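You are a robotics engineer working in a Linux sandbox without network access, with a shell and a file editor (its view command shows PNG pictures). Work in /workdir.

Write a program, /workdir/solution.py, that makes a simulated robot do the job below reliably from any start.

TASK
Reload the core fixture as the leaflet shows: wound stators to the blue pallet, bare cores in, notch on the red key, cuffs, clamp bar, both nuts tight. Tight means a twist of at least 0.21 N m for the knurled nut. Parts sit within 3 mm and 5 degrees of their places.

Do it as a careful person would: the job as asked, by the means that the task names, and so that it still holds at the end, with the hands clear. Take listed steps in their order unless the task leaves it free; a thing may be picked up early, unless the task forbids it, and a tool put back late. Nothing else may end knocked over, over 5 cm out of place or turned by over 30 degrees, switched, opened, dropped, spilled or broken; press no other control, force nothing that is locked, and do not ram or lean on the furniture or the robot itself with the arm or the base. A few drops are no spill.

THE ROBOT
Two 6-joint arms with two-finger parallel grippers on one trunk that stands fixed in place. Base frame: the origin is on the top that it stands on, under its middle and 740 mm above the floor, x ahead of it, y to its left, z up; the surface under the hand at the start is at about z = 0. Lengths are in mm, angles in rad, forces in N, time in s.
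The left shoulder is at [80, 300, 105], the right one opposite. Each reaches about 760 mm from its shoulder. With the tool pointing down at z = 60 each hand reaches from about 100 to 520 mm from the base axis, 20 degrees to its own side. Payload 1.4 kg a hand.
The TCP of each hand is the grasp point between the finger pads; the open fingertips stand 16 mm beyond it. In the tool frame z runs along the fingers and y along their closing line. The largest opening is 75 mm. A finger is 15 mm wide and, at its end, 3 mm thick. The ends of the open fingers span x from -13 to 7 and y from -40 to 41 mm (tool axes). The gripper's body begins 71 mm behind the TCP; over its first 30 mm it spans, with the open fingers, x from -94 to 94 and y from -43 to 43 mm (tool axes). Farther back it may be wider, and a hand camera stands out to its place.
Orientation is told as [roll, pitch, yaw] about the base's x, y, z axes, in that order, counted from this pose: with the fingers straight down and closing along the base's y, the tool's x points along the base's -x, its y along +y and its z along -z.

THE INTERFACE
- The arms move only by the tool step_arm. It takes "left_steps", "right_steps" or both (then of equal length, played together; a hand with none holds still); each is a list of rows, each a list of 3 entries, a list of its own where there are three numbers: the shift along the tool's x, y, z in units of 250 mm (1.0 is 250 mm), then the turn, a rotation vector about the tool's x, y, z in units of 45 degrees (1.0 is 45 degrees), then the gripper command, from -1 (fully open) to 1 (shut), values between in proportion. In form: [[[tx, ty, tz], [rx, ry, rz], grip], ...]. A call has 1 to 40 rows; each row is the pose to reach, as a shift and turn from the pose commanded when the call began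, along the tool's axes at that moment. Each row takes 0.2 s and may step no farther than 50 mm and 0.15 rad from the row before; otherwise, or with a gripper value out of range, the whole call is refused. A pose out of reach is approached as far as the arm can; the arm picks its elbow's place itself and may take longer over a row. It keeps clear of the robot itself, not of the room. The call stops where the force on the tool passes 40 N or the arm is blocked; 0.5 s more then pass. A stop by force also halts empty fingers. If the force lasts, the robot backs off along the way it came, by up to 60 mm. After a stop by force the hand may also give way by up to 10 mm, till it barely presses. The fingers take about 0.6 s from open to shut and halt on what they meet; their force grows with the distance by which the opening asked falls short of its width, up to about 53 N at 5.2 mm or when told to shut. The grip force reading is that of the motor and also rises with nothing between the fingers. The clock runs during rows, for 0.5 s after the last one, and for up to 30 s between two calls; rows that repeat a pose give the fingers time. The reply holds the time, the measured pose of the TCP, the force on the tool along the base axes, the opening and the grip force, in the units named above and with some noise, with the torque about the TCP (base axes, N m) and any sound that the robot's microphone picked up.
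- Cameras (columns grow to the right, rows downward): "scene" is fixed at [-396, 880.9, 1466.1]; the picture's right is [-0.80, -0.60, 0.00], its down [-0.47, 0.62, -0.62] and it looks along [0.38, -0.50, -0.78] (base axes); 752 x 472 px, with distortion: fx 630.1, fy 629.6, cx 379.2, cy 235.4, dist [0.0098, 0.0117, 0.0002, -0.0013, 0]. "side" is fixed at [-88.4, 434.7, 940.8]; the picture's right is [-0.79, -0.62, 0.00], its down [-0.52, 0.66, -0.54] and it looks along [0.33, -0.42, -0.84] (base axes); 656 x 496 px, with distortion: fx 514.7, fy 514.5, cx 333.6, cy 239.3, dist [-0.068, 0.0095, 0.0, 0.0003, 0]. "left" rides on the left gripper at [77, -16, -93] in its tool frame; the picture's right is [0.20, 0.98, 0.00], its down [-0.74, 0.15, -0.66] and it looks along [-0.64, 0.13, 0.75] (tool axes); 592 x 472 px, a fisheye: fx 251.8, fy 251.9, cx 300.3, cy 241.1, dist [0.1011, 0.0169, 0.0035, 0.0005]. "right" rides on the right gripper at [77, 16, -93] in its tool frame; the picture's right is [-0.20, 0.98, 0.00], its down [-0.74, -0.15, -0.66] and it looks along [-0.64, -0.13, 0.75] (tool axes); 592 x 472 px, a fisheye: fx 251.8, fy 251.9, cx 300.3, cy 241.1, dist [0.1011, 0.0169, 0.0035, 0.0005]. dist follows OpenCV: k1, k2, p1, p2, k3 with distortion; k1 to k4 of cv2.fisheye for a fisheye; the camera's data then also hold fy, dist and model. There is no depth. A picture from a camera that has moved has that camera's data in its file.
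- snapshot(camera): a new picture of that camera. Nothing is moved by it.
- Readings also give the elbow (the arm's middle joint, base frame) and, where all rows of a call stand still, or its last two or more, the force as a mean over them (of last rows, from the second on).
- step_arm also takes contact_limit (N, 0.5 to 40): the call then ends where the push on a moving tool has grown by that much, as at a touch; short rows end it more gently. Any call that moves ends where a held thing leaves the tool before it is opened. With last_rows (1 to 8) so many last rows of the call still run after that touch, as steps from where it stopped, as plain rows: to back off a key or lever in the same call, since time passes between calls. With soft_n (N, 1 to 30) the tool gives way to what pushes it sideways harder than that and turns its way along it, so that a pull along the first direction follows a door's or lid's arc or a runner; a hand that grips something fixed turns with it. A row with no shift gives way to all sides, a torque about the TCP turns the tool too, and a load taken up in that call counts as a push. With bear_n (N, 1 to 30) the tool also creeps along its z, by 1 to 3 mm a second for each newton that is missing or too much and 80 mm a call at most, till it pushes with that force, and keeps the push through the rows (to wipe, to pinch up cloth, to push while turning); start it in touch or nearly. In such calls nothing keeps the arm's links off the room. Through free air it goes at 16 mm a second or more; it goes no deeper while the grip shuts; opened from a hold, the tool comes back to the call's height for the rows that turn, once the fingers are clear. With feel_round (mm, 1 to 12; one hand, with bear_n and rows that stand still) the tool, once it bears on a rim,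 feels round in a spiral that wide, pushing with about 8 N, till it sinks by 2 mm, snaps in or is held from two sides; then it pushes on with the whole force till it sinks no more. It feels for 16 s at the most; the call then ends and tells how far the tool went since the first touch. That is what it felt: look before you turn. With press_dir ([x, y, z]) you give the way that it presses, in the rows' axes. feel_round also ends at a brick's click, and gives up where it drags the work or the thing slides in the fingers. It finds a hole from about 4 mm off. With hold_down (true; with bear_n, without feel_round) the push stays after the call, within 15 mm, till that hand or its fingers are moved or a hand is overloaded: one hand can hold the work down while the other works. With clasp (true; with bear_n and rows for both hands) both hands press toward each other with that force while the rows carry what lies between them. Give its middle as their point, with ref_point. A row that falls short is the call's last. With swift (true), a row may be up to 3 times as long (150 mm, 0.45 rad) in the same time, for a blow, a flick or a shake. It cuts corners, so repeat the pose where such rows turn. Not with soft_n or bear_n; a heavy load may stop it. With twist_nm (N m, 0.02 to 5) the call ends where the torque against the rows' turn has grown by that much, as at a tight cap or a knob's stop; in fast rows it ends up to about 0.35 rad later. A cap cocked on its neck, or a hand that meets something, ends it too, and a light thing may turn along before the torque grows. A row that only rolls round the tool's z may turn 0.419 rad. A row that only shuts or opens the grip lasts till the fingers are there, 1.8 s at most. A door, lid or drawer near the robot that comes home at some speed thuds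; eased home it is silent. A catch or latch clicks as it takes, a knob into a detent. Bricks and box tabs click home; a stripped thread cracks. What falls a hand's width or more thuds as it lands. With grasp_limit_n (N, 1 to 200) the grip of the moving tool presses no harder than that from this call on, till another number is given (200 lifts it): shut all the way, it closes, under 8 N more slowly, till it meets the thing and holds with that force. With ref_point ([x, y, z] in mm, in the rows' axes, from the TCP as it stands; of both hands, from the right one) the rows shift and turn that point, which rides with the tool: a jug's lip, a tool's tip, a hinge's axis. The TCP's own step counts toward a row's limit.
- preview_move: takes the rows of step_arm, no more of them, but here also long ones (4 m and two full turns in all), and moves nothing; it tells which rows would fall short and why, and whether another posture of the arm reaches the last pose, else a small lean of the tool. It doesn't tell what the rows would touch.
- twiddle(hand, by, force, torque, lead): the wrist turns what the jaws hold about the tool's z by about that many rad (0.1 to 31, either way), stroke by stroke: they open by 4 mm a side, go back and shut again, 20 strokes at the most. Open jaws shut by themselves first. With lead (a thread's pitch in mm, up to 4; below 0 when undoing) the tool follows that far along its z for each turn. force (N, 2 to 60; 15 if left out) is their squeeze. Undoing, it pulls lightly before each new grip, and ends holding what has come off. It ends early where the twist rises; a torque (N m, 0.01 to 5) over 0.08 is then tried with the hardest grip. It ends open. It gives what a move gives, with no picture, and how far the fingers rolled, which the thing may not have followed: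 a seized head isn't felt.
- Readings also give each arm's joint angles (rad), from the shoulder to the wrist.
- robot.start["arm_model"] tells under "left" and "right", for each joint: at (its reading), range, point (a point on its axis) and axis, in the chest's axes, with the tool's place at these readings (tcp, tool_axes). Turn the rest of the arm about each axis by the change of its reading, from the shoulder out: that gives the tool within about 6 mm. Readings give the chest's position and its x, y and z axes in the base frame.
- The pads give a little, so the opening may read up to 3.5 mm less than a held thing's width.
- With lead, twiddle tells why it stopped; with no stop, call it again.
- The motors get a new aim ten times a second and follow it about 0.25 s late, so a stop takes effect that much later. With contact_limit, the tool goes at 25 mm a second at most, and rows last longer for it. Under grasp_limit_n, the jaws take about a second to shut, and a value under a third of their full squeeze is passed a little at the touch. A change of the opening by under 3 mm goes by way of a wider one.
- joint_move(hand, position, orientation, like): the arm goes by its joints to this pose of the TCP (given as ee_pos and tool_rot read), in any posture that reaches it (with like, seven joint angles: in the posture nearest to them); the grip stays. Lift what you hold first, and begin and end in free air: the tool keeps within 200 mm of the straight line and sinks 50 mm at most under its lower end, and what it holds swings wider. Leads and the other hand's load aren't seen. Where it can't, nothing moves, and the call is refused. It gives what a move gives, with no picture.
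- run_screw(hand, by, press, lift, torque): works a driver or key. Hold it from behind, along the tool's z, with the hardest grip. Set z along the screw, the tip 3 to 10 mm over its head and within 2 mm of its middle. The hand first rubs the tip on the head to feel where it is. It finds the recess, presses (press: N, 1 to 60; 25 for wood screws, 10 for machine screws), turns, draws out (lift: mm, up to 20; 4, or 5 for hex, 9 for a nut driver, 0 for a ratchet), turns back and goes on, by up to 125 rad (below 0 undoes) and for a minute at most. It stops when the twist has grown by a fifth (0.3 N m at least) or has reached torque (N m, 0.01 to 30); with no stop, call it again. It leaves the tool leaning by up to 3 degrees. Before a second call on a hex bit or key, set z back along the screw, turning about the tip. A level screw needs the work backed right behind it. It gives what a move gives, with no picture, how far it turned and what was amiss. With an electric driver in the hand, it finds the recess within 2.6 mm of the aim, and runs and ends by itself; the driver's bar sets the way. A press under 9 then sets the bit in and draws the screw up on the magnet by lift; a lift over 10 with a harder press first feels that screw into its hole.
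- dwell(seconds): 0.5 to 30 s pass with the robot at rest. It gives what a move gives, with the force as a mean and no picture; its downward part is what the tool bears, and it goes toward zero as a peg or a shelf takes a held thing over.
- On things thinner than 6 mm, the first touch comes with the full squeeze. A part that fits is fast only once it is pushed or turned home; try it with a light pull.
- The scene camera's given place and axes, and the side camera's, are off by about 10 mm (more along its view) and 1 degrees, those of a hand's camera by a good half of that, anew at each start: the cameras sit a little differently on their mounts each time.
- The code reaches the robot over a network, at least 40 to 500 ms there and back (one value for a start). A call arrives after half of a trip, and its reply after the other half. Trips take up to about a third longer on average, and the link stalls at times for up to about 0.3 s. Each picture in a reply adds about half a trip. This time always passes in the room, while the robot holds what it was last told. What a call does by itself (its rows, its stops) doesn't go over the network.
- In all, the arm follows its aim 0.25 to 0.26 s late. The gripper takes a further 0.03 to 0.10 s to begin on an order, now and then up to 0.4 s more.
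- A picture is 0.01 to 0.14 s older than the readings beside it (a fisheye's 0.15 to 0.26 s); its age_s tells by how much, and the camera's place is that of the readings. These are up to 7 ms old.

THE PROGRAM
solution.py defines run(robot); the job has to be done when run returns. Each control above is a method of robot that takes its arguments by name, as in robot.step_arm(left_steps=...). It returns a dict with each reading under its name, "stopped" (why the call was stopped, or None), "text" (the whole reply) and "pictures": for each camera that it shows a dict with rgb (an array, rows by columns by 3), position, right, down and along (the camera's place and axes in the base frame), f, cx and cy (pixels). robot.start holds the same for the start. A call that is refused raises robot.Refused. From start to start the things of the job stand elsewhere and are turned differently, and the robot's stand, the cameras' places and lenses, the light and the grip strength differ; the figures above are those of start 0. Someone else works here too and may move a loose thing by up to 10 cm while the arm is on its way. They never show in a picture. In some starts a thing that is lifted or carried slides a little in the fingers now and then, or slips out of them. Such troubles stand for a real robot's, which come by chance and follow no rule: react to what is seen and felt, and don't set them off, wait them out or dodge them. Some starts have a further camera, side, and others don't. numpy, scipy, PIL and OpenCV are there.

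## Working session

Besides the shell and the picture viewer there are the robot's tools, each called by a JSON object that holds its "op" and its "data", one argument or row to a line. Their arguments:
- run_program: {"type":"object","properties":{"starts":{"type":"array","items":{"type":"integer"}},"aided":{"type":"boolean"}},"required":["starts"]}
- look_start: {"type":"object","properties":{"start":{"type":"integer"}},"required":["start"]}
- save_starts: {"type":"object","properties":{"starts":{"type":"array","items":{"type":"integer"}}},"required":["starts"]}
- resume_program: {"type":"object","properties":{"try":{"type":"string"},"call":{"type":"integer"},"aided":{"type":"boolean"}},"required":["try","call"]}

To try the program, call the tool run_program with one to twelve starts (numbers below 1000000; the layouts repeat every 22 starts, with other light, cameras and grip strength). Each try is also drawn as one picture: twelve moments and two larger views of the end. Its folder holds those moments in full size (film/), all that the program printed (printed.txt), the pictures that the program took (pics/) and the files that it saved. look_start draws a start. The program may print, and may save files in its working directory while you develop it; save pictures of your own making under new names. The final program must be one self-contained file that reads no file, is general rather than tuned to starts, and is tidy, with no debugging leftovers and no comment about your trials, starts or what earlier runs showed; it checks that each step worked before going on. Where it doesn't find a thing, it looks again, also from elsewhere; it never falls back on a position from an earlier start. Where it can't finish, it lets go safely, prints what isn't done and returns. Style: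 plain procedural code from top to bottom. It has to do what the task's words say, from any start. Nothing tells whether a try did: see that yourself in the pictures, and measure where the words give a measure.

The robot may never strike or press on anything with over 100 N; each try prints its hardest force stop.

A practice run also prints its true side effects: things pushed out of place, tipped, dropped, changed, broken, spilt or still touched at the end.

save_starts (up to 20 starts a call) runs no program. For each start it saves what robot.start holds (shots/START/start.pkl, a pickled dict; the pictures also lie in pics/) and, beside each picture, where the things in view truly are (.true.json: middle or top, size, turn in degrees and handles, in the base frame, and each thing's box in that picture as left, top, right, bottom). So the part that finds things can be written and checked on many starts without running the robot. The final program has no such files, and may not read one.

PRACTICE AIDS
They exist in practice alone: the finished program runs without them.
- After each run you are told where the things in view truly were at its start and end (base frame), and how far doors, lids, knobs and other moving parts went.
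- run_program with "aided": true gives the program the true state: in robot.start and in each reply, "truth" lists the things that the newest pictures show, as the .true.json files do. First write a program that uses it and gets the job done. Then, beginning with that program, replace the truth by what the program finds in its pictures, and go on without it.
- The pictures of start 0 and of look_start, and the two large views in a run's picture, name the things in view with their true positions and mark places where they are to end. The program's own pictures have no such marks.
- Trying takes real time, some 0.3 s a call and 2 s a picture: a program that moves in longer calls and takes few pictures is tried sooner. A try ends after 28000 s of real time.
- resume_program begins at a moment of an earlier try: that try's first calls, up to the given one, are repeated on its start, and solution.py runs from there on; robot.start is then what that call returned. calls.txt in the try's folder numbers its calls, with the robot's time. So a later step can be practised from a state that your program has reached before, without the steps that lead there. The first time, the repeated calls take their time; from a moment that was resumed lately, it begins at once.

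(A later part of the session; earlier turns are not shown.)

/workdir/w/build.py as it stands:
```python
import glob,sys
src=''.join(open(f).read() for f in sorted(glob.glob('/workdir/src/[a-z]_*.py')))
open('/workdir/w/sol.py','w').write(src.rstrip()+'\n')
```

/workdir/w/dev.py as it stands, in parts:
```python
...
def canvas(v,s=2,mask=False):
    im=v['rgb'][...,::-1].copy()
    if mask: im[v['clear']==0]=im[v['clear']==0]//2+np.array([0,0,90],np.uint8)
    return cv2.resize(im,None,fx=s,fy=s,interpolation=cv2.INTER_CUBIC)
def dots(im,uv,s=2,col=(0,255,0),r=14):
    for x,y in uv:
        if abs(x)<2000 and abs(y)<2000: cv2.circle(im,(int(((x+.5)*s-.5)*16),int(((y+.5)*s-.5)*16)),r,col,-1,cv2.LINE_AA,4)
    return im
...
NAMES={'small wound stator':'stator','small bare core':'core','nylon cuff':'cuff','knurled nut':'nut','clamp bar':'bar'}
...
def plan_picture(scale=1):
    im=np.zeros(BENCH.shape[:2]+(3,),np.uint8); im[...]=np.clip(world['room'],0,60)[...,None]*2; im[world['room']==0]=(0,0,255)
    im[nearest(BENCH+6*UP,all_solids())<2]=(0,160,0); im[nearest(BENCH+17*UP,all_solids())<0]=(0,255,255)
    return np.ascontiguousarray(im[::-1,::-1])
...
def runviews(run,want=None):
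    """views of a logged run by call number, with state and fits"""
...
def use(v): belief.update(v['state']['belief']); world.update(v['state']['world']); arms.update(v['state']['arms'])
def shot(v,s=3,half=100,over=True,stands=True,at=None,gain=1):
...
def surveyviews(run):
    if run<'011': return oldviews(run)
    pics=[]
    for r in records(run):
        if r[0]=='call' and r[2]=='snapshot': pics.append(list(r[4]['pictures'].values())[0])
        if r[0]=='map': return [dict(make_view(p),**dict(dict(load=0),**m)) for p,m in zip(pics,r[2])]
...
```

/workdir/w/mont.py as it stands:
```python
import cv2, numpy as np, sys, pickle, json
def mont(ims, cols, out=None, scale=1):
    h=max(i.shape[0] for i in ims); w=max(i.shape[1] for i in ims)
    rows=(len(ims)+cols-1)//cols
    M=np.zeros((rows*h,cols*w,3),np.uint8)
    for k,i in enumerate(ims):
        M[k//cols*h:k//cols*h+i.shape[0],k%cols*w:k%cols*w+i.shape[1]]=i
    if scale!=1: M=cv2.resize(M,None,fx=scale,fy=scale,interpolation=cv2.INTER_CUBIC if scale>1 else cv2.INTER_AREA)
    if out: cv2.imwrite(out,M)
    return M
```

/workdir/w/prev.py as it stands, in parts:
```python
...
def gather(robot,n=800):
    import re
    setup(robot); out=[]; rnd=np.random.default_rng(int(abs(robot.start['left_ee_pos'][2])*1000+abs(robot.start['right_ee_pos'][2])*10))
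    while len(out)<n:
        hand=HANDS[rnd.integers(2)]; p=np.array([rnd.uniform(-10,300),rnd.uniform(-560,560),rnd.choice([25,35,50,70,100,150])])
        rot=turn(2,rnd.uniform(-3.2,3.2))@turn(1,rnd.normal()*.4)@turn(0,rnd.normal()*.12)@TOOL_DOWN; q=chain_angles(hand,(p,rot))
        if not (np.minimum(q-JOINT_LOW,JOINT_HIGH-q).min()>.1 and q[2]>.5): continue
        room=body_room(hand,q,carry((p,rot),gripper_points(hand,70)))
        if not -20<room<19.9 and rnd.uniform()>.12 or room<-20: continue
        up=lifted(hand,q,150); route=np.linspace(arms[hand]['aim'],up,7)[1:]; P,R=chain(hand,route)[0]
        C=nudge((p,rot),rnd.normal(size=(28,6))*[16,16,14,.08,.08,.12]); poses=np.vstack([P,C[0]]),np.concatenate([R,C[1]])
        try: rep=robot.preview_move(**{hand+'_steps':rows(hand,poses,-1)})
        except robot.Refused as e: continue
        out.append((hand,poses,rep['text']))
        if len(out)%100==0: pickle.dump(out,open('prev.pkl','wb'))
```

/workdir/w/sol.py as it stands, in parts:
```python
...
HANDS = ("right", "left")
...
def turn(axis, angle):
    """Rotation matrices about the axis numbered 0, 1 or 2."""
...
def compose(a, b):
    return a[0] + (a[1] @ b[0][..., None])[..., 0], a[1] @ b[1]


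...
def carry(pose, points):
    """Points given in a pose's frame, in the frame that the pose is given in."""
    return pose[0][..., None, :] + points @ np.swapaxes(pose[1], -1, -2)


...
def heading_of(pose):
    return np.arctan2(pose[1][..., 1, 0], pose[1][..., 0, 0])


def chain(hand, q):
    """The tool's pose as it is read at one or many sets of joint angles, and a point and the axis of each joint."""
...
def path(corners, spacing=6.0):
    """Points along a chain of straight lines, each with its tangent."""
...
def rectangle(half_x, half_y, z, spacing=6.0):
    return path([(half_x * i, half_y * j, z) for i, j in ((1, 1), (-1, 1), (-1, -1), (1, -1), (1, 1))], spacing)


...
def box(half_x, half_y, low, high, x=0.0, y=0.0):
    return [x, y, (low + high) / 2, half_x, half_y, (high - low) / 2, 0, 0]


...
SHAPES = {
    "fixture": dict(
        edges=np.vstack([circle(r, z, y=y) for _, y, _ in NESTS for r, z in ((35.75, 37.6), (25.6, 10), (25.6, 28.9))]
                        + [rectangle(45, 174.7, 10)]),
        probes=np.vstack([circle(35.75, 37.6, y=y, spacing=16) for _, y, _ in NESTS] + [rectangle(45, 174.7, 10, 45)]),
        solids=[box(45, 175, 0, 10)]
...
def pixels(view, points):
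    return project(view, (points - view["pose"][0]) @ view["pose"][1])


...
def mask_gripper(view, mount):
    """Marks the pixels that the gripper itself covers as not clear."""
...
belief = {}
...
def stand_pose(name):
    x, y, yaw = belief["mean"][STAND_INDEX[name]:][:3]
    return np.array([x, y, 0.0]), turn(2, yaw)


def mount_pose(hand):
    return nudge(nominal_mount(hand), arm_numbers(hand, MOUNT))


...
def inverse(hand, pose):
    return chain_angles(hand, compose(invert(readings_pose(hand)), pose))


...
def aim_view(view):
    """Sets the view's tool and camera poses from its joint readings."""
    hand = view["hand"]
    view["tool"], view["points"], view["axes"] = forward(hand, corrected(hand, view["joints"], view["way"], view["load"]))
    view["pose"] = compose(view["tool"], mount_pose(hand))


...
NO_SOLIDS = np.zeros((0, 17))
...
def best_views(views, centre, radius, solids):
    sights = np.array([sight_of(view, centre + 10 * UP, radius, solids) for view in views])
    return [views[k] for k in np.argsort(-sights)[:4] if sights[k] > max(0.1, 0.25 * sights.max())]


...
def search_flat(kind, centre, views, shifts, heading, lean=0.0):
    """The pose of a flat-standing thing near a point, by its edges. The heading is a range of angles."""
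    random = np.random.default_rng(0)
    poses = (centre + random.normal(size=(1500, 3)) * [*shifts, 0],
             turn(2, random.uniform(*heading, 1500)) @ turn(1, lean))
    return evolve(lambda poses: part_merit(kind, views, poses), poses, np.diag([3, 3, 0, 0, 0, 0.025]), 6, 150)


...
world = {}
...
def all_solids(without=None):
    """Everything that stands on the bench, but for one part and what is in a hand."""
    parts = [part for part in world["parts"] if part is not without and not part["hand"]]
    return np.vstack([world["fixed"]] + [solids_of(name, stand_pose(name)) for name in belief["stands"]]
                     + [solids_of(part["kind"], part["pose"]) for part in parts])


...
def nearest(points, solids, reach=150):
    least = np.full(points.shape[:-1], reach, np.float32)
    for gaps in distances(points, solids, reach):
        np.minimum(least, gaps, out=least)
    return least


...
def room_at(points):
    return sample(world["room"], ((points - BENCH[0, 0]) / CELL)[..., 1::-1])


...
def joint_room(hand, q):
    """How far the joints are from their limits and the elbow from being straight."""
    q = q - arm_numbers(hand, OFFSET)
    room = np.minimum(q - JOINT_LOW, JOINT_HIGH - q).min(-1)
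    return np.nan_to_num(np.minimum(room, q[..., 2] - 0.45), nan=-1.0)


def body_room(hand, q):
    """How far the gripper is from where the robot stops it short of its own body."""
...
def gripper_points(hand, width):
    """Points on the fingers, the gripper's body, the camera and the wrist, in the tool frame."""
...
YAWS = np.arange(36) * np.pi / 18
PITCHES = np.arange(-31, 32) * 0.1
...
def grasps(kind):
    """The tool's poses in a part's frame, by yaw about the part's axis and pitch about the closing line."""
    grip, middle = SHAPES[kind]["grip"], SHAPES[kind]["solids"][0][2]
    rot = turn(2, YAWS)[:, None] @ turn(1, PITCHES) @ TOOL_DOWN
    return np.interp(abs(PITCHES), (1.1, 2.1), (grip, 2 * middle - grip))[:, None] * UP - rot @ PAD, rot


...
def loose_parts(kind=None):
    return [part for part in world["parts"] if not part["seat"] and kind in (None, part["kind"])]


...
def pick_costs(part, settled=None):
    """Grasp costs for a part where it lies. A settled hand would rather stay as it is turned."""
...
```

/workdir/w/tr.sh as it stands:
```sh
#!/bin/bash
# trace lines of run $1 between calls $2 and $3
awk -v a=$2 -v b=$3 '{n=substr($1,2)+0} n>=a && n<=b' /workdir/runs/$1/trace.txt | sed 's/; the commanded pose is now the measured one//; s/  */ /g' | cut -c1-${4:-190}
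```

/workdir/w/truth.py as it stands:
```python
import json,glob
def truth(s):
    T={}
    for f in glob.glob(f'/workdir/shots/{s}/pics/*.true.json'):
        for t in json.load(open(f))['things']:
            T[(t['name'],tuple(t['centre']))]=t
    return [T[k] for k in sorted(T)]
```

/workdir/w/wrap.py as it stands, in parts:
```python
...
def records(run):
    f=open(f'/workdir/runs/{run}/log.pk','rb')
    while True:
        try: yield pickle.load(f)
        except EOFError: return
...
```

```bash
cd /workdir/w; cat > t80.py <<'E'
from dev import *
run='022_start285'
V=runviews(run,[306,308,312,372])
ims=[]
for n,v in V.items():
    use(v); im=canvas(v,1); cv2.putText(im,str(n),(5,20),0,.7,(0,255,255),2); ims.append(im)
cv2.imwrite('a.png',np.vstack([np.hstack(ims[:2]),np.hstack(ims[2:])]))
for r in records(run):
    if r[0]=='map': room=r[3]['world']['room']
    if r[0]=='call' and 312<r[1]<=315: print(r[1],r[2],len(r[3].get('right_steps',[])),r[4]['right_ee_pos'],r[4]['right_contact_force'],r[4]['right_tool_rot'])
    if r[0]=='cmd' and 312<r[1]<=315: print('cmd',r[1],r[4][-1],r[5],chain('right',r[4][-1])[0][0])
use(V[312]); world['room']=room
part=[p for p in loose_parts('nut')][0]; print(part['pose'][0],[ (p['kind'],p['pose'][0].round()) for p in loose_parts()], stand_pose('pallet')[0])
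c=pick_costs(part)['right']; y,p=np.unravel_index(c.argmin(),c.shape); print(c.min(),YAWS[y],PITCHES[p])
tools=compose(part['pose'],grasps('nut')); t=(tools[0][y,p],tools[1][y,p]); q=inverse('right',t); print(q,body_room('right',q),joint_room('right',q))
pts=gripper_points('right',44); pl=carry(t,pts); print(nearest(pl,all_solids(part)).min(),room_at(pl).min())
cv2.imwrite('b.png',cv2.resize(plan_picture(),None,fx=1.5,fy=1.5))
E
python t80.py
```

```text
313 step_arm 2 [182.4, -335.6, 68.8] [-0.2, 1.4, 0.7] [-0.035, -0.181, 0.6]
cmd 313 [-0.2 -0.6  2.5  1.1  1.5 -0.8] [-0.2 -0.6  2.5  1.1  1.5 -0.8] [ 183.7 -335.6   64.5]
314 step_arm 7 [173.6, -340.7, 37.4] [-5.5, 0.0, 16.0] [-0.04, -0.145, 0.59]
cmd 314 [-0.2 -0.6  2.6  0.9  1.5 -0.8] [-0.2 -0.6  2.6  1.   1.5 -0.8] [ 181.5 -335.8   22.7]
315 step_arm 9 [174.7, -340.0, 87.2] [-0.9, -0.5, -2.1] [-0.042, -0.152, 0.593]
cmd 315 [-0.2 -0.6  2.4  1.3  1.5 -0.8] [-0.2 -0.6  2.4  1.2  1.5 -0.8] [ 175.8 -340.6   91.6]
[ 178.5 -332.7    9.8] [('nut', array([ 179., -333.,   10.]))] [ 272.7 -456.     0. ]
54.57075571534154 0.8726646259971648 -0.2
[-0.2 -0.6  2.6  1.   1.4 -0.7] 6.861121380929717 0.443838721184894
0.49858952 0.0
```

View /workdir/w/a.png

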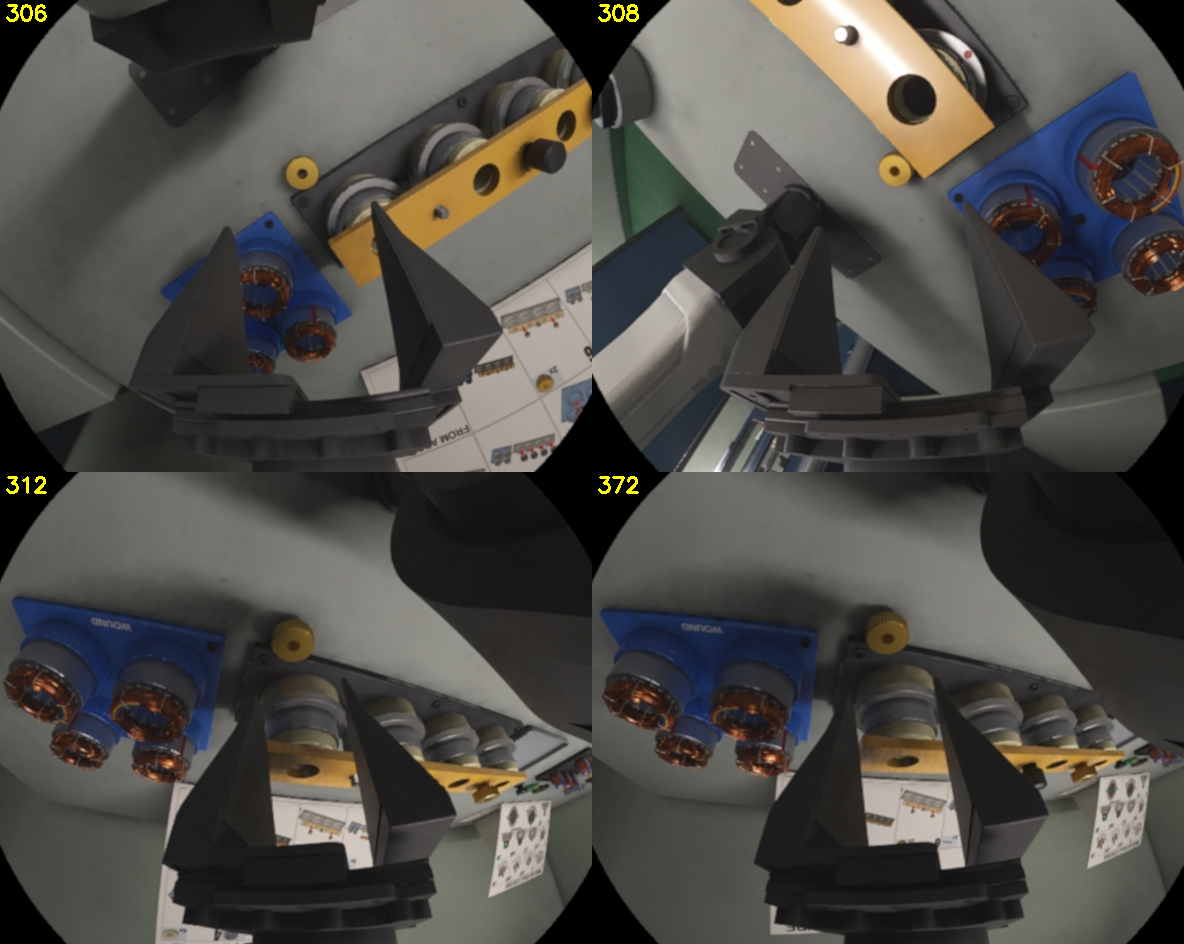

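```bash
cd /workdir/w; cat > t81.py <<'E'
from dev import *
run='022_start270'
V=runviews(run,[158,160,164,167])
ims=[]
for n,v in V.items():
    use(v); im=canvas(v,1); cv2.putText(im,str(n),(5,20),0,.7,(0,255,255),2); ims.append(im)
cv2.imwrite('a.png',np.vstack([np.hstack(ims[:2]),np.hstack(ims[2:])]))
for r in records(run):
    if r[0]=='map': room=r[3]['world']['room']
    if r[0]=='call' and 148<r[1]<=165: print(r[1],r[2],len(r[3].get('left_steps',[])),r[4]['left_ee_pos'],r[4]['left_contact_force'],r[4]['left_tool_rot'],r[4]['left_gripper_width'])
use(V[158]); world['room']=room
cv2.imwrite('b.png',cv2.resize(plan_picture(),None,fx=1.5,fy=1.5))
for t in truth(6):
    if t['name'] not in NAMES: print(t['name'],t['centre'],t.get('size'),t.get('yaw'))
E
python t81.py; cat ../runs/022_start270/printed.txt
```

```text
The fixture is reloaded.Traceback (most recent call last):
  File "/workdir/w/t81.py", line 10, in <module>
    if r[0]=='call' and 148<r[1]<=165: print(r[1],r[2],len(r[3].get('left_steps',[])),r[4]['left_ee_pos'],r[4]['left_contact_force'],r[4]['left_tool_rot'],r[4]['left_gripper_width'])
                                                                                      ~~~~^^^^^^^^^^^^^^^
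KeyError: 'left_ee_pos'
```

View /workdir/w/a.png

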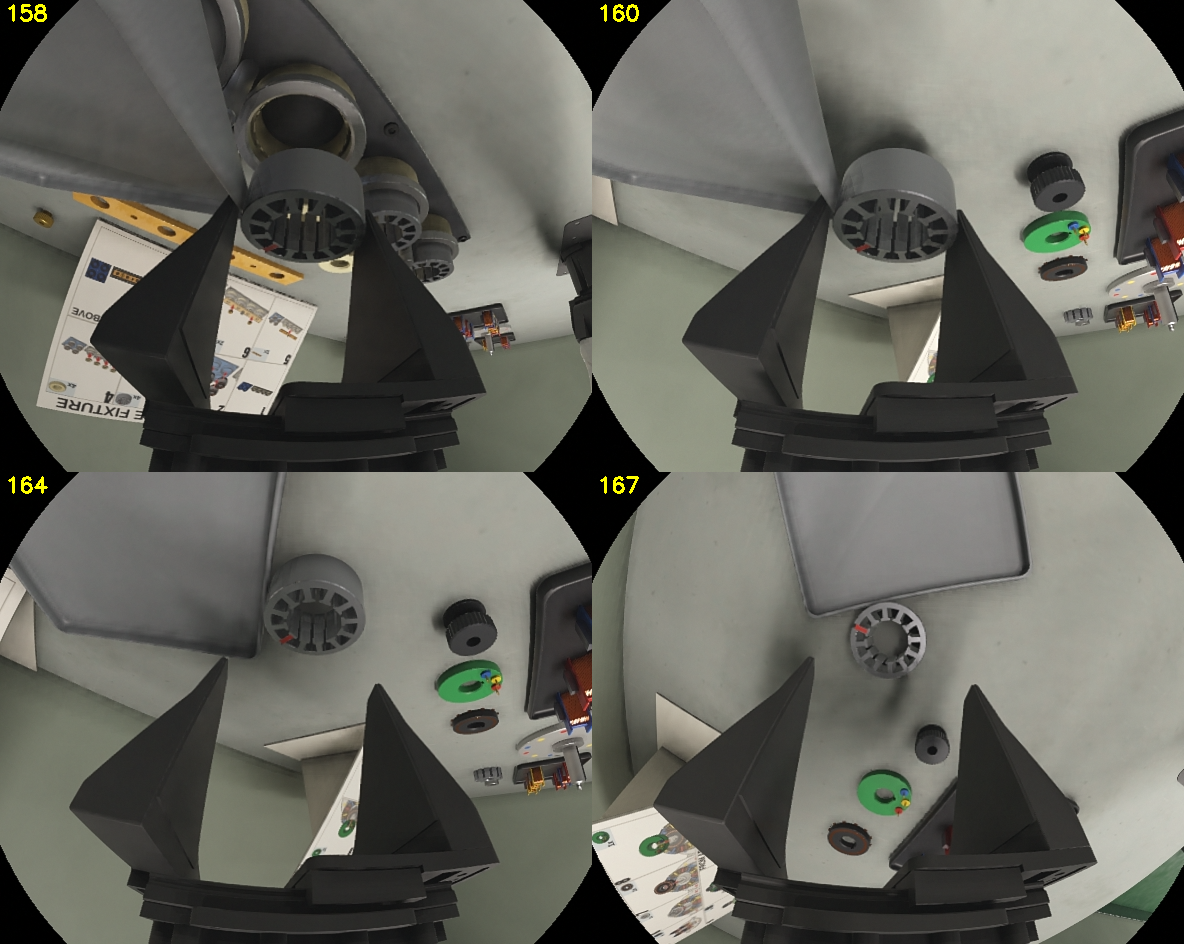

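View /workdir/w/b.png

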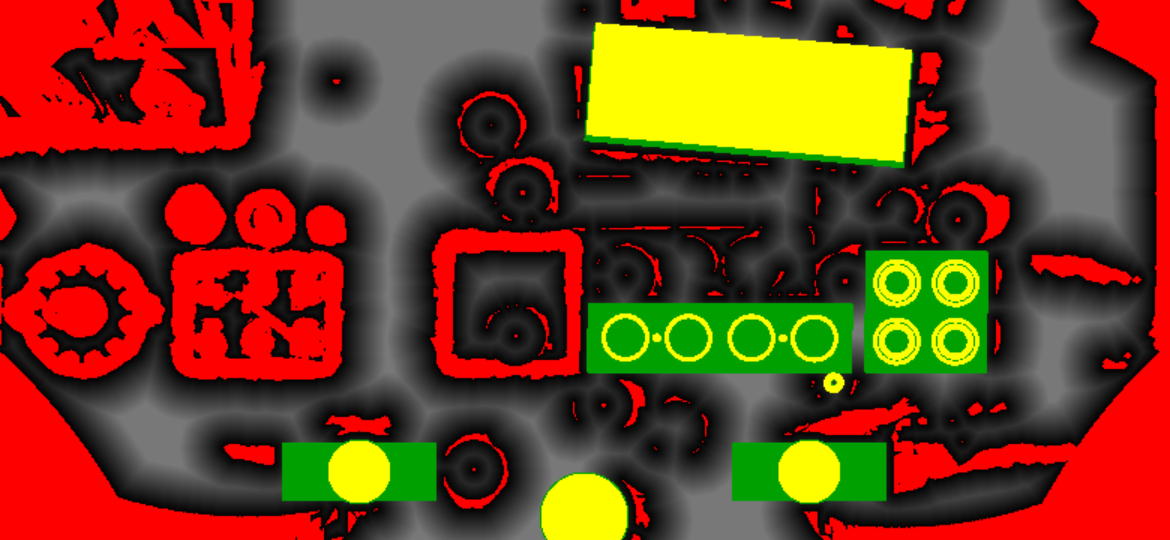

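```bash
cd /workdir/w; cat > t82.py <<'E'
from dev import *
for t in truth(6):
    if t['name'] not in NAMES: print({k:v for k,v in t.items() if k!='box'})
for L in range(22):
    T=truth(L); tr=[t for t in T if t['name']=='fx tray']
    if not tr: print(L,'no tray'); continue
    tr=tr[0]; fx=[t for t in T if 'fixture' in t['name']][0]; R=turn(2,np.radians(tr['yaw'])); o=[]
    for t in T:
        if t['name'] in NAMES and t['name']!='clamp bar':
            d=(np.array(t['centre'])-tr['centre'])@R; g=max(abs(d[0])-tr['size'][0]/2,abs(d[1])-tr['size'][1]/2)
            if g<45: o.append('%s %.0f z%d'%(NAMES[t['name']],g,t['centre'][2]))
    print(L,np.array(tr['centre'])-np.array(fx['centre'])*[1,1,0],tr['size'],tr['yaw'],fx['yaw'],o)
E
python t82.py 2>&1 | cut -c1-220; grep -h -B3 " width" ../runs/02*/trace.txt | awk '/plan/{k=$3} / width/{print k,$3}' | sort | uniq -c | awk '{printf "%s %s x%s; ",$2,$3,$1} END{print ""}'
```

```text
{'name': 'grey core tray', 'centre': [233.0, 272.0, 7.0], 'size': [175.0, 175.0, 14.0], 'yaw': -89.0, 'tilt': 0, 'foot_top_z': [0.0, 14.0]}
0 no tray
1 no tray
2 no tray
3 no tray
4 no tray
5 no tray
6 no tray
7 no tray
8 no tray
9 no tray
10 no tray
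11 no tray
12 no tray
13 no tray
14 no tray
15 no tray
16 no tray
17 no tray
18 no tray
19 no tray
20 no tray
21 no tray
bar 20.9 x2; bar 21.0 x3; bar 21.1 x2; bar 21.2 x3; bar 21.3 x2; bar 21.4 x3; bar 21.5 x2; bar 22.6 x1; core 0.0 x8; core 18.2 x1; core 26.5 x2; core 26.7 x1; core 50.7 x1; core 54.8 x1; core 54.9 x2; core 55.0 x6; core 55.1 x16; core 55.2 x25; core 55.3 x23; core 55.4 x17; core 55.5 x17; core 55.6 x12; core 55.7 x7; core 55.8 x2; core 56.1 x1; core 56.3 x1; core 58.0 x1; core 59.2 x1; cuff 0.0 x2; cuff 50.0 x1; cuff 50.1 x3; cuff 50.2 x6; cuff 50.3 x13; cuff 50.4 x17; cuff 50.5 x18; cuff 50.6 x23; cuff 50.7 x16; cuff 50.8 x5; cuff 50.9 x2; cuff 51.0 x2; cuff 51.1 x1; cuff 51.2 x2; nut 25.9 x1; nut 26.0 x4; nut 26.1 x2; nut 26.2 x7; nut 26.3 x7; nut 26.4 x2; nut 26.5 x7; nut 26.6 x6; nut 26.7 x7; nut 26.8 x10; nut 26.9 x5; nut 27.2 x1; nut 28.9 x1; stator 0.0 x2; stator 0.2 x1; stator 10.5 x1; stator 11.3 x1; stator 25.9 x1; stator 26.0 x1; stator 26.2 x1; stator 26.3 x1; stator 5.0 x1; stator 50.8 x1; stator 51.2 x1; stator 54.9 x2; stator 55.0 x6; stator 55.1 x3; stator 55.2 x14; stator 55.3 x25; stator 55.4 x28; stator 55.5 x31; stator 55.6 x13; stator 55.7 x8; stator 55.8 x7; stator 55.9 x1; stator 6.4 x1; stator 7.2 x1; stator 7.4 x1; stator 8.0 x1; 
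```

```bash
cd /workdir/w; sed -i "s/'fx tray'/'grey core tray'/; s/fx=\[t for t in T if 'fixture' in t\['name'\]\]\[0\]; //; s/-np.array(fx\['centre'\])\*\[1,1,0\]//; s/fx\['yaw'\],//" t82.py; python t82.py 2>&1 | cut -c1-220; grep -B4 -A8 "width 59.2" ../runs/02*/trace.txt | cut -c1-220
```

```text
{'name': 'grey core tray', 'centre': [233.0, 272.0, 7.0], 'size': [175.0, 175.0, 14.0], 'yaw': -89.0, 'tilt': 0, 'foot_top_z': [0.0, 14.0]}
0 no tray
1 no tray
2 no tray
3 [289. 210.   7.] [175.0, 175.0, 14.0] -90.0 ['core 28 z13', 'stator -32 z29']
4 no tray
5 [288. 300.   7.] [175.0, 175.0, 14.0] -90.0 ['stator 39 z25', 'stator -56 z29']
6 [233. 272.   7.] [175.0, 175.0, 14.0] -89.0 ['core 28 z13']
7 no tray
8 [305. 396.   7.] [175.0, 175.0, 14.0] -87.0 ['core 32 z13', 'core -36 z17']
9 [236. 350.   7.] [175.0, 175.0, 14.0] -90.0 ['core -32 z17', 'stator -24 z34']
10 no tray
11 [312. 449.   7.] [175.0, 175.0, 14.0] -91.0 ['core -32 z17', 'core -46 z17', 'stator 38 z25']
12 [298. 198.   7.] [175.0, 175.0, 14.0] -88.0 ['core -63 z17', 'stator -14 z36']
13 [375. 194.   7.] [175.0, 175.0, 14.0] -95.0 ['core -43 z17', 'core -34 z17']
14 no tray
15 [283. 335.   7.] [175.0, 175.0, 14.0] -92.0 ['core -33 z17', 'core -43 z17']
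16 [287. 300.   7.] [175.0, 175.0, 14.0] -90.0 ['core -34 z17', 'stator 34 z25']
17 [287. 300.   7.] [175.0, 175.0, 14.0] -90.0 ['core -34 z17', 'stator -28 z33']
18 no tray
19 [295. 390.   7.] [175.0, 175.0, 14.0] -91.0 ['core 30 z13']
20 no tray
21 no tray
../runs/020_start233/trace.txt-[526] plan core [ 237.8 -387.3   28.7] t18 y-136 right c12 seat ('core', 1) th0.1 
../runs/020_start233/trace.txt-[528]  find True s0.57 d [-0.4 -4.4 -0.5] r [  1.6 -36.  113.9] t15 loc[128.  81.   0.] T[ 245 -206   43] y-90 t0
../runs/020_start233/trace.txt-[528] plan core [ 237.4 -391.7   28.3] t15 y-15 right c5 seat ('core', 1) th0.0 
../runs/020_start233/trace.txt-[535]  shut at [-2.8  1.6  1. ]
../runs/020_start233/trace.txt:[536]  width 59.2
../runs/020_start233/trace.txt-[538] STOPPED step_arm stopped in row 1 (right hand): the force on the tool passed its limit at 40 N (the readings are from after the stop); the commanded pose is now the measured one
../runs/020_start233/trace.txt-[538] step_arm stops so far: 1, the hardest at 40 N | stopped in row 1 (right hand): the force on the tool passed its limit at 40 N (the readings are from after the stop); the commanded pos
../runs/020_start233/trace.txt-[538] BRING FAILED
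../runs/020_start233/trace.txt-[539] step_arm stops so far: 1, the hardest at 40 N
../runs/020_start233/trace.txt-[540] step_arm stops so far: 1, the hardest at 40 N
../runs/020_start233/trace.txt-[540] SEARCH_NEAR
../runs/020_start233/trace.txt-[541] joint_move stops so far: 1, the hardest at 40 N
../runs/020_start233/trace.txt-[542] step_arm stops so far: 1, the hardest at 40 N
```

```bash
cd /workdir/w; grep -n "SEARCH_NEAR\|INSPECTED\|plan core\|discover core \[" ../runs/022_start272/trace.txt | cut -c1-170 | head -30
```

```text
42:[113] plan core [276.7 346.3  16.2] t0 y-30 left c6 seat ('core', 3) th0.0 
44:[115] plan core [277.5 347.   14.3] t0 y-29 left c1 seat ('core', 3) th0.0 
50:[127] plan core [130.  459.2  13.1] t0 y137 left c6 seat ('core', 0) th0.0 
52:[129] plan core [130.6 459.1  10.9] t0 y138 left c1 seat ('core', 0) th0.0 
58:[142] plan core [422.2 253.8  12.8] t0 y174 left c6 seat ('core', 2) th0.0 
60:[144] plan core [423.1 254.1  11.6] t0 y175 left c2 seat ('core', 2) th0.0 
66:[156] plan core [174.9 327.7  12.3] t0 y6 left c7 seat ('core', 1) th0.1 
68:[158] plan core [175.5 327.6  11.9] t0 y7 left c2 seat ('core', 1) th0.1 
74:[170] SEARCH_NEAR
77:[175]  discover core [129.3 299.3  17.2] t14 y175 s0.39 T[130 299  28] y103 t90
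80:[182] INSPECTED core True
81:[182] plan core [117.1 298.4  24. ] t90 y104 left c149 seat None th1.6 [460.  490.   28.8] t86 y22
82:[182] plan core [117.1 298.4  24. ] t90 y104 left c149 seat None th1.6 [460.  490.   28.8] t86 y22
84:[182] plan core [117.1 298.4  24. ] t90 y104 left c149 seat None th1.6 [460.  490.   28.8] t86 y22
85:[182] plan core [117.1 298.4  24. ] t90 y104 left c149 seat None th1.6 [460.  490.   28.8] t86 y22
86:[182] SEARCH_NEAR
```

```bash
cd /workdir/w; bash tr.sh 022_start272 158 190 200; cat > t83.py <<'E'
from dev import *
run='022_start272'
V=runviews(run,[170,175,177,178,179,180,181,182])
ims=[shot(v,3,70) for v in V.values()]
cv2.imwrite('a.png',np.hstack(ims[:4]))
for r in records(run):
    if r[0]=='map': room=r[3]['world']['room']
use(V[182]); world['room']=room
part=loose_parts('core')[0]; 
for pos in ([117.1,298.4,24],[126,299,28]):
    part['pose']=(np.array(pos,float),part['pose'][1])
    for h in HANDS:
        c=pick_costs(part)[h]; y,p=np.unravel_index(c.argmin(),c.shape); tools=compose(part['pose'],grasps('core')); t=(tools[0][y,p],tools[1][y,p]); q=inverse(h,t)
        print(h,c.min(),YAWS[y],PITCHES[p],t[1][:,2],q,body_room(h,q),joint_room(h,q),nearest(carry(t,gripper_points(h,70)),all_solids(part)).min())
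E
python t83.py
```

```text
[158] find True s0.60 d [ 0.6 -0. -0.4] r [-0. 0. 0.6] t0 loc[83. 60. 0.] T[189 326 13] y-84 t0
[158] plan core [175.5 327.6 11.9] t0 y7 left c2 seat ('core', 1) th0.1 
[165] shut at [-3.3 0.4 3.3]
[166] width 55.4
[168] STOPPED step_arm stopped in row 9 (left hand): the held thing left the tool
[168] step_arm stopped in row 9 (left hand): the held thing left the tool
[168] BRING FAILED
[170] SEARCH_NEAR
[173] discover core ...
[175] discover core ...
[175] discover core [129.3 299.3 17.2] t14 y175 s0.39 T[130 299 28] y103 t90
[177] examine 1 [117.7 298.6 26.6] t90 y104 s0.59 T[130 299 28] y103 t90
[182] examine 2 [117.1 298.4 24. ] t90 y104 s0.27 T[130 299 28] y103 t90
[182] INSPECTED core True
[182] plan core [117.1 298.4 24. ] t90 y104 left c149 seat None th1.6 [460. 490. 28.8] t86 y22
[182] plan core [117.1 298.4 24. ] t90 y104 left c149 seat None th1.6 [460. 490. 28.8] t86 y22
[182] MAKE_ROOM
[182] plan core [117.1 298.4 24. ] t90 y104 left c149 seat None th1.6 [460. 490. 28.8] t86 y22
[182] plan core [117.1 298.4 24. ] t90 y104 left c149 seat None th1.6 [460. 490. 28.8] t86 y22
[182] SEARCH_NEAR
[185] discover core ...
[190] discover core ...
right 7516.303472032664 4.1887902047863905 -1.7000000000000002 [ 0.   0.5 -0.9] [1.4 1.  0.8 0.8 1.5 1.2] -16.614178248876343 0.3690855395942703 -11.28405
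left 108.27636770192898 4.1887902047863905 -1.6 [-0.1  0.5 -0.9] [ 0.6 -0.3  2.6  1.3  1.9  0.9] -17.653795965075837 0.30666346939314826 3.6980324
right 315.5786210236419 4.363323129985824 -1.6 [-0.1  0.6 -0.8] [1.3 0.9 1.1 0.5 1.3 1.2] 3.536404614861837 0.6253127013157402 -3.1010647
left 86.46580015627771 3.141592653589793 -1.0 [-0.4 -0.6 -0.7] [-0.5  0.2  2.4  1.3  1.3 -0.5] -4.947720760009837 0.27007884107157665 6.714772
```

View /workdir/w/a.png

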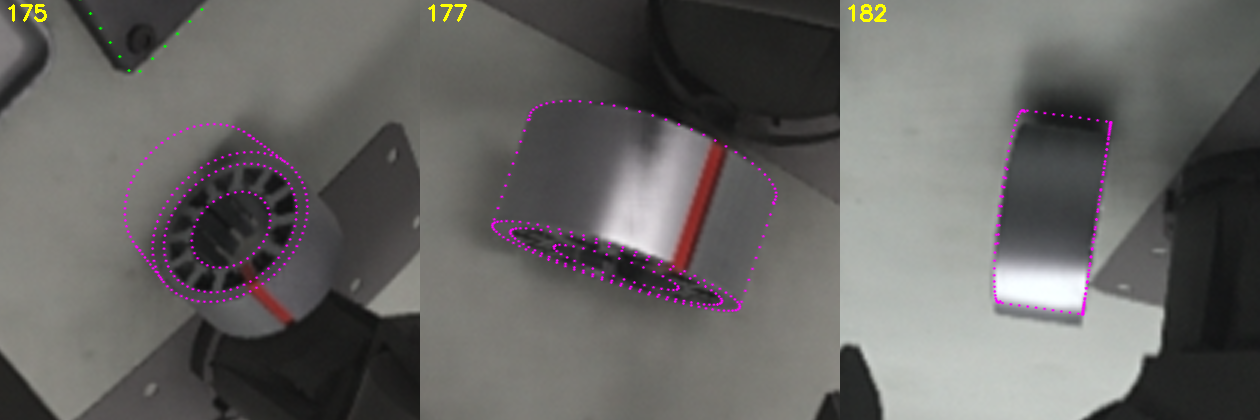

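```bash
cd /workdir/w; cat t74.py; cat ed.py; cat ../src/c_vision.py
```

```text
from dev import *
for run in sys.argv[1:]:
    s=int(run.split('start')[1]); V=surveyviews(run)[:16]; reset_belief(); t0=time.time(); ok=map_bench(V)
    print(s,'L%d'%(s%22),'%.0fs'%(time.time()-t0),' '.join('%.2f'%min([p['score'] for p in parts_of(k)],default=0) for k in WANTED),compare(s),flush=True)
def sub(p,a,b,n=1):
    p='/workdir/src/'+p if '/' not in p else p
    s=open(p).read(); assert s.count(a)>=1,(p,a); open(p,'w').write(s.replace(a,b) if n==0 else s.replace(a,b,n))
def between(p,a,b,new):
    p='/workdir/src/'+p if '/' not in p else p
    s=open(p).read(); i=s.index(a); j=s.index(b,i) if b else len(s); open(p,'w').write(s[:i]+new+s[j:])
# ---------------------------------------------------------------- pictures

def nominal_mount(hand):
    along = unit(np.array([-0.6427, 0.1333 * SIDE[hand], 0.7544]))
    right = np.array([0.2032 * SIDE[hand], 0.9791, 0.0])
    right = unit(right - along * (along @ right))
    return np.array([77.4, -16 * SIDE[hand], -94.0]), np.stack([right, cross(along, right), along], 1)


def project(view, local):
    """Fisheye pixels of points given in the camera's frame."""
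    x, y, z = np.moveaxis(local.astype(np.float32), -1, 0)
    fx, fy, cx, cy, k1, k2, k3, k4 = view["lens"]
    radius = np.sqrt(x * x + y * y) + 1e-6
    angle = np.arctan2(radius, z)
    square = angle * angle
    scale = angle * (1 + square * (k1 + square * (k2 + square * (k3 + square * k4)))) / radius
    return np.stack([x * scale * fx + cx, y * scale * fy + cy], -1)


def pixels(view, points):
    return project(view, (points - view["pose"][0]) @ view["pose"][1])


def sample(image, where):
    flat = where.reshape(-1, 2).astype(np.float32)
    grid = np.vstack([flat, np.zeros((512 - len(flat) % 512, 2), np.float32)]).reshape(-1, 512, 2)
    values = cv2.remap(image, grid, None, cv2.INTER_LINEAR).reshape((-1,) + image.shape[2:])
    return values[:len(flat)].reshape(where.shape[:-1] + image.shape[2:]).astype(np.float32)


def make_view(picture):
    """Edge maps of a picture. An edge is a vector of its strength at twice the angle of its normal."""
    rgb = np.array(picture["rgb"])
    rows, cols = np.ogrid[:rgb.shape[0], :rgb.shape[1]]
    lit = (np.hypot(cols - picture["cx"], rows - picture["cy"]) < 298).astype(np.uint8)
    lit[:2] = lit[-2:] = lit[:, :2] = lit[:, -2:] = 0
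    smooth = cv2.GaussianBlur(rgb.astype(np.float32), (0, 0), 0.7)
    gain = 150 / (cv2.GaussianBlur(smooth.mean(2), (0, 0), 2)[..., None] + 0.3 * smooth.mean() + 15)
    gx, gy = (gain * cv2.Sobel(smooth, cv2.CV_32F, *order, scale=1 / 8) for order in ((1, 0), (0, 1)))
    size = np.sqrt((gx * gx + gy * gy).mean(2))[..., None] + 1e-3
    edge = np.dstack([(gx * gx - gy * gy).mean(2), 2 * (gx * gy).mean(2)]) / size
    return dict(rgb=rgb, lit=lit, clear=lit, edge=(edge * 64).astype(np.int16),
                flow=(cv2.GaussianBlur(edge / (size + 4), (0, 0), 2.0) * 1000).astype(np.int16),
                lens=[float(v) for v in (picture["f"], picture["fy"], picture["cx"], picture["cy"], *picture["dist"])])


def ramp(value, low, high):
    return np.clip((value - low) / (high - low), 0, 1)


def chroma(rgb):
    """Log ratios of red to green and of green to blue."""
    level = np.log(cv2.GaussianBlur(rgb.astype(np.float32), (0, 0), 0.8) + 8)
    return level[..., :2] - level[..., 1:]


def add_colours(view, bench):
    """Maps of how much each pixel looks like each material, judged against the bench's colour."""
    red, yellow = np.moveaxis(chroma(view["rgb"]) - bench, -1, 0)
    level = cv2.blur(view["rgb"].max(2), (3, 3)).astype(np.float32)
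    light, glare = level / np.percentile(level[view["clear"] > 0], 60), ramp(level, 240, 252)
    maps = dict(
        blue=ramp(-yellow, 0.12, 0.25),
        copper=ramp(red, 0.1, 0.24) * ramp(yellow - 0.15 * red, -0.03, 0.03) * ramp(1.4 * red - yellow, -0.05, 0.1),
        brass=np.maximum(ramp(yellow, 0.24, 0.4) * ramp(0.65 * yellow - red, 0, 0.08) * ramp(red, -0.08, 0), 0.45 * glare),
        cream=np.maximum(ramp(yellow - 0.5 * abs(red - 0.05), 0.05, 0.11) * ramp(-yellow, -0.36, -0.27)
                         * ramp(yellow - red, 0, 0.04) * ramp(light, 0.5, 0.8), 0.6 * glare),
        red=ramp(red - 2 * np.maximum(yellow, 0), 0.05, 0.45))
    view.update({name: (255 * values).astype(np.uint8) for name, values in maps.items()})


def finger_points(points, sign, width):
    return points * [1, sign, 1] + [0, sign * width / 2, 0]


def mask_gripper(view, mount):
    """Marks the pixels that the gripper itself covers as not clear."""
    hulls = [finger_points(part, sign, view["width"]) for part in FINGER_PARTS for sign in (1, -1)]
    hulls.append(np.array([(x, y, z) for x, z in ((-94, -58), (8, -68), (8, -150)) for y in (-43, 43)], float))
    covered = np.zeros_like(view["lit"])
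    for hull in hulls:
        dense = (hull[:, None, None] + (hull[None, :, None] - hull[:, None, None]) * np.linspace(0, 1, 5)[:, None])
        outline = project(view, carry(invert(mount), dense.reshape(-1, 3)))
        cv2.fillConvexPoly(covered, cv2.convexHull(outline.astype(np.int32)), 1)
    view["clear"] = view["lit"] & (1 - cv2.dilate(covered, np.ones((7, 7), np.uint8)))


def placed_edges(pose, edges):
    return carry(pose, edges[:, :3]), edges[:, 3:] @ np.swapaxes(pose[1], -1, -2)


def placed_solids(pose, solids):
    """Solids as rows of their middle, their sizes and their axes."""
    solids = np.array(solids, float)
    return np.hstack([carry(pose, solids[:, :3]), solids[:, 3:], np.tile(pose[1].ravel(), (len(solids), 1))])


def hidden(points, eye, solids, skin=0.5):
    """Which points lie behind one of the solids, seen from the eye."""
    boxes, tubes = solids[solids[:, 6] == 0], solids[solids[:, 6] > 0]
    start, ray = (np.einsum("pbi,bij->pbj", vectors - boxes[:, :3], boxes[:, 8:].reshape(-1, 3, 3))
                  for vectors in (points[:, None], eye[None, None]))
    low, high = np.sort([(sign * (boxes[:, 3:6] - skin) - start) / (ray - start + 1e-7) for sign in (1, -1)], 0)
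    boxed = (np.maximum(low.max(-1), 0) < np.minimum(high.min(-1), 1)).any(1)
    half, outer, inner, axis = tubes[:, 5] - skin, tubes[:, 6] - skin, tubes[:, 7], tubes[:, 10::3]
    start, ray = points[:, None] - tubes[:, :3], (eye - points)[:, None]
    start_z, ray_z = (start * axis).sum(-1), (ray * axis).sum(-1) + 1e-7
    low, high = np.clip(np.sort([(-half - start_z) / ray_z, (half - start_z) / ray_z], 0), 0, 1)
    a = (ray * ray).sum(-1) - ray_z**2 + 1e-9
    b = (start * ray).sum(-1) - start_z * ray_z
    c = (start * start).sum(-1) - start_z**2
    least, first, last = (c + t * (2 * b + a * t) for t in (np.clip(-b / a, low, high), low, high))
    walled = (np.maximum(first, last) > (inner + skin)**2) | (inner == 0)
    return boxed | ((high > low) & (least < outer**2) & walled).any(1)


def across(tangent):
    """What to multiply an edge vector with to get its strength along this tangent."""
    x, y = tangent[..., 0], tangent[..., 1]
    return np.stack([y * y - x * x, -2 * x * y], -1) / (x * x + y * y + 1e-12)[..., None]


def match_edges(view, points, tangents, centre, reach):
    """Looks for the edges within some pixels of where they should be.

    Gives the normal equations for a shift and a turn about the centre, and how many points are
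    in sight and how many of them lie on an edge.
    """
    spots = pixels(view, points)
    seen = sample(view["clear"], spots) > 0
    if seen.sum() < 4:
        return np.zeros((6, 6)), np.zeros(6), 0, 0.0
    points, tangents, spots = points[seen], tangents[seen], spots[seen]
    slope = (pixels(view, points[:, None] + 0.25 * np.eye(3)) - spots[:, None]) * 4
    along = (slope * tangents[..., None]).sum(1)
    normal = unit(along[:, ::-1] * [1, -1])
    steps = np.arange(-int(5 * reach) - 1, int(5 * reach) + 2) * 0.5
    edge = sample(view["edge"], spots[:, None] + steps[:, None] * normal[:, None]) / 64
    strength = np.maximum(2 * (edge * across(along)[:, None]).sum(-1) - norm(edge), 0)
    before, at, after = strength[:, :-2], strength[:, 1:-1], strength[:, 2:]
    merit = (at >= before) * (at > after) * at / (at + 5) * np.exp(-0.5 * (steps[1:-1] / reach)**2)
    best = np.arange(len(points)), merit.argmax(1)
    before, at, after = before[best], at[best], after[best]
    offset = steps[1:-1][best[1]] + 0.25 * (before - after) / np.minimum(before - 2 * at + after, -1e-6)
    trust = (merit[best] > 0) * at**2 / (at**2 + 9)
    offset = np.where(trust > 0, offset, 0)
    weight = trust / (1 + (2 * offset / reach)**2) / reach**2
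    gain = (slope * normal[:, None]).sum(-1)
    rows = np.hstack([gain, cross(points - centre, gain)])
    return (rows.T * weight) @ rows, (rows.T * weight) @ offset, len(points), (trust * np.exp(-offset**2 / 2)).sum()


def edge_merit(view, poses, probes):
    """For many poses: how well each probe lies along an edge of the picture."""
    points, tangents = placed_edges([part.astype(np.float32) for part in compose(invert(view["pose"]), poses)],
                                    probes.astype(np.float32))
    spots = project(view, points)
    merit = (sample(view["flow"], spots) * across(project(view, points + tangents) - spots)).sum(-1) / 1000
    return merit * sample(view["clear"], spots)


def evolve(merit, poses, spread, rounds, size=400):
    """The best pose found by varying the better ones less and less. The spread is a 6 x 6 factor."""
    random = np.random.default_rng(0)
    scores = np.concatenate([merit((poses[0][k:k + 2000], poses[1][k:k + 2000]))
                             for k in range(0, len(poses[0]), 2000)])
    for k in range(rounds):
        best = np.argsort(-scores)[:max(4, int(size / 8 * 0.7**k))]
        parents = np.resize(best, size)
        young = nudge((poses[0][parents], poses[1][parents]), random.normal(size=(size, 6)) @ spread.T * 0.75**k)
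        poses = [np.concatenate([old[best], new]) for old, new in zip(poses, young)]
        scores = np.concatenate([scores[best], merit(young)])
    return (poses[0][scores.argmax()], poses[1][scores.argmax()]), scores.max()
```

```bash
cd /workdir/w; cat > t84.py <<'E'
from dev import *
import glob,os
SHAPES['tray']=dict(probes=np.vstack([rectangle(87.5,87.5,14,12)]),edges=rectangle(87.5,87.5,14,4),solids=[box(1,1,0,1)])
runs=sorted(os.path.basename(d) for d in glob.glob('../runs/02[02]_*'))
ims=[]
for run in runs:
    V=surveyviews(run)[:16]
    for r in records(run):
        if r[0]=='map': belief.update(r[3]['belief']); world.update(r[3]['world']); break
    for v in V: mask_gripper(v,mount_pose(v['hand'])); aim_view(v)
    c=stand_pose('fixture')[0]+[45,280,0]; t0=time.time()
    W=best_views(V,c,90,NO_SOLIDS); pose,m=search_flat('tray',c,W,(25,25),(-.2,.2))
    pose2,m2=search_flat('tray',c+[0,-700,0],best_views(V,c+[0,-700,0],90,NO_SOLIDS),(25,25),(-.2,.2))
    L=int(run.split('start')[1])%22; T=[t['centre'] for t in truth(L) if 'tray' in t['name']]
    print(run,L,len(W),(pose[0]-stand_pose('fixture')[0]).round(),pose[0].round(),'%.2f m%.0f  (%.0f)'%(heading_of(pose),m,m2),T,'%.1fs'%(time.time()-t0))
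    v=W[0]; im=dots(canvas(v,2),pixels(v,carry(pose,SHAPES['tray']['edges'][:,:3])),2); x,y=np.clip(pixels(v,pose[0]),100,[492,372]).astype(int); ims.append(cv2.resize(im[2*y-200:2*y+200,2*x-200:2*x+200],(240,240),interpolation=cv2.INTER_AREA))
cv2.imwrite('a.png',np.vstack([np.hstack(ims[k:k+6]) for k in range(0,24,6)]))
E
python t84.py
```

```text
020_start230 10 4 [ 40. 279.   0.] [283. 101.   0.] 0.02 m96  (9) [] 0.2s
020_start231 11 4 [ 63. 324.   0.] [299. 448.   0.] 0.00 m83  (29) [[312.0, 449.0, 7.0]] 0.2s
020_start232 12 4 [ 50. 284.   0.] [289. 205.   0.] 0.07 m70  (22) [[298.0, 198.0, 7.0]] 0.2s
020_start233 13 4 [138. 278.   0.] [385. 196.   0.] -0.08 m78  (22) [[375.0, 194.0, 7.0]] 0.3s
020_start234 14 4 [ 35. 275.   0.] [281. 100.   0.] 0.02 m99  (14) [] 0.1s
020_start235 15 4 [ 47. 262.   0.] [287. 330.   0.] -0.08 m95  (22) [[283.0, 335.0, 7.0]] 0.2s
020_start236 16 4 [ 37. 274.   0.] [285. 303.   0.] 0.03 m97  (29) [[287.0, 300.0, 7.0]] 0.2s
020_start237 17 4 [ 42. 273.   0.] [287. 294.   0.] 0.03 m94  (25) [[287.0, 300.0, 7.0]] 0.2s
020_start238 18 4 [ 46. 281.   0.] [295. 202.   0.] -0.00 m90  (21) [] 0.2s
020_start239 19 4 [ 58. 264.   0.] [287. 381.   0.] -0.06 m106  (28) [[295.0, 390.0, 7.0]] 0.2s
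020_start240 20 4 [ 46. 281.   0.] [283. 201.   0.] 0.03 m89  (21) [] 0.2s
020_start241 21 4 [ 46. 277.   0.] [286.  96.   0.] -0.01 m98  (8) [] 0.1s
022_start266 2 4 [ 50. 284.   0.] [285. 203.   0.] 0.00 m84  (21) [] 0.2s
022_start267 3 4 [ 45. 294.   0.] [285. 216.   0.] 0.01 m89  (24) [[289.0, 210.0, 7.0]] 0.2s
022_start270 6 4 [-16. 299.   0.] [232. 274.   0.] 0.04 m84  (23) [[233.0, 272.0, 7.0]] 0.2s
022_start271 7 4 [ 17. 261.   0.] [252.  74.   0.] -0.04 m95  (9) [] 0.1s
022_start272 8 4 [ 61. 271.   0.] [295. 393.   0.] 0.05 m93  (24) [[305.0, 396.0, 7.0]] 0.2s
022_start277 13 4 [140. 278.   0.] [388. 195.   0.] -0.08 m73  (23) [[375.0, 194.0, 7.0]] 0.2s
022_start278 14 4 [ 37. 276.   0.] [281. 101.   0.] 0.02 m90  (9) [] 0.1s
022_start279 15 4 [ 46. 261.   0.] [288. 330.   0.] -0.05 m91  (26) [[283.0, 335.0, 7.0]] 0.3s
022_start280 16 4 [ 36. 274.   0.] [286. 302.   0.] 0.04 m104  (25) [[287.0, 300.0, 7.0]] 0.3s
022_start282 18 4 [ 46. 275.   0.] [293. 196.   0.] 0.01 m95  (24) [] 0.3s
022_start284 20 4 [ 45. 283.   0.] [283. 204.   0.] 0.02 m88  (22) [] 0.3s
022_start285 21 4 [ 45. 277.   0.] [283.  96.   0.] 0.00 m99  (9) [] 0.1s
```

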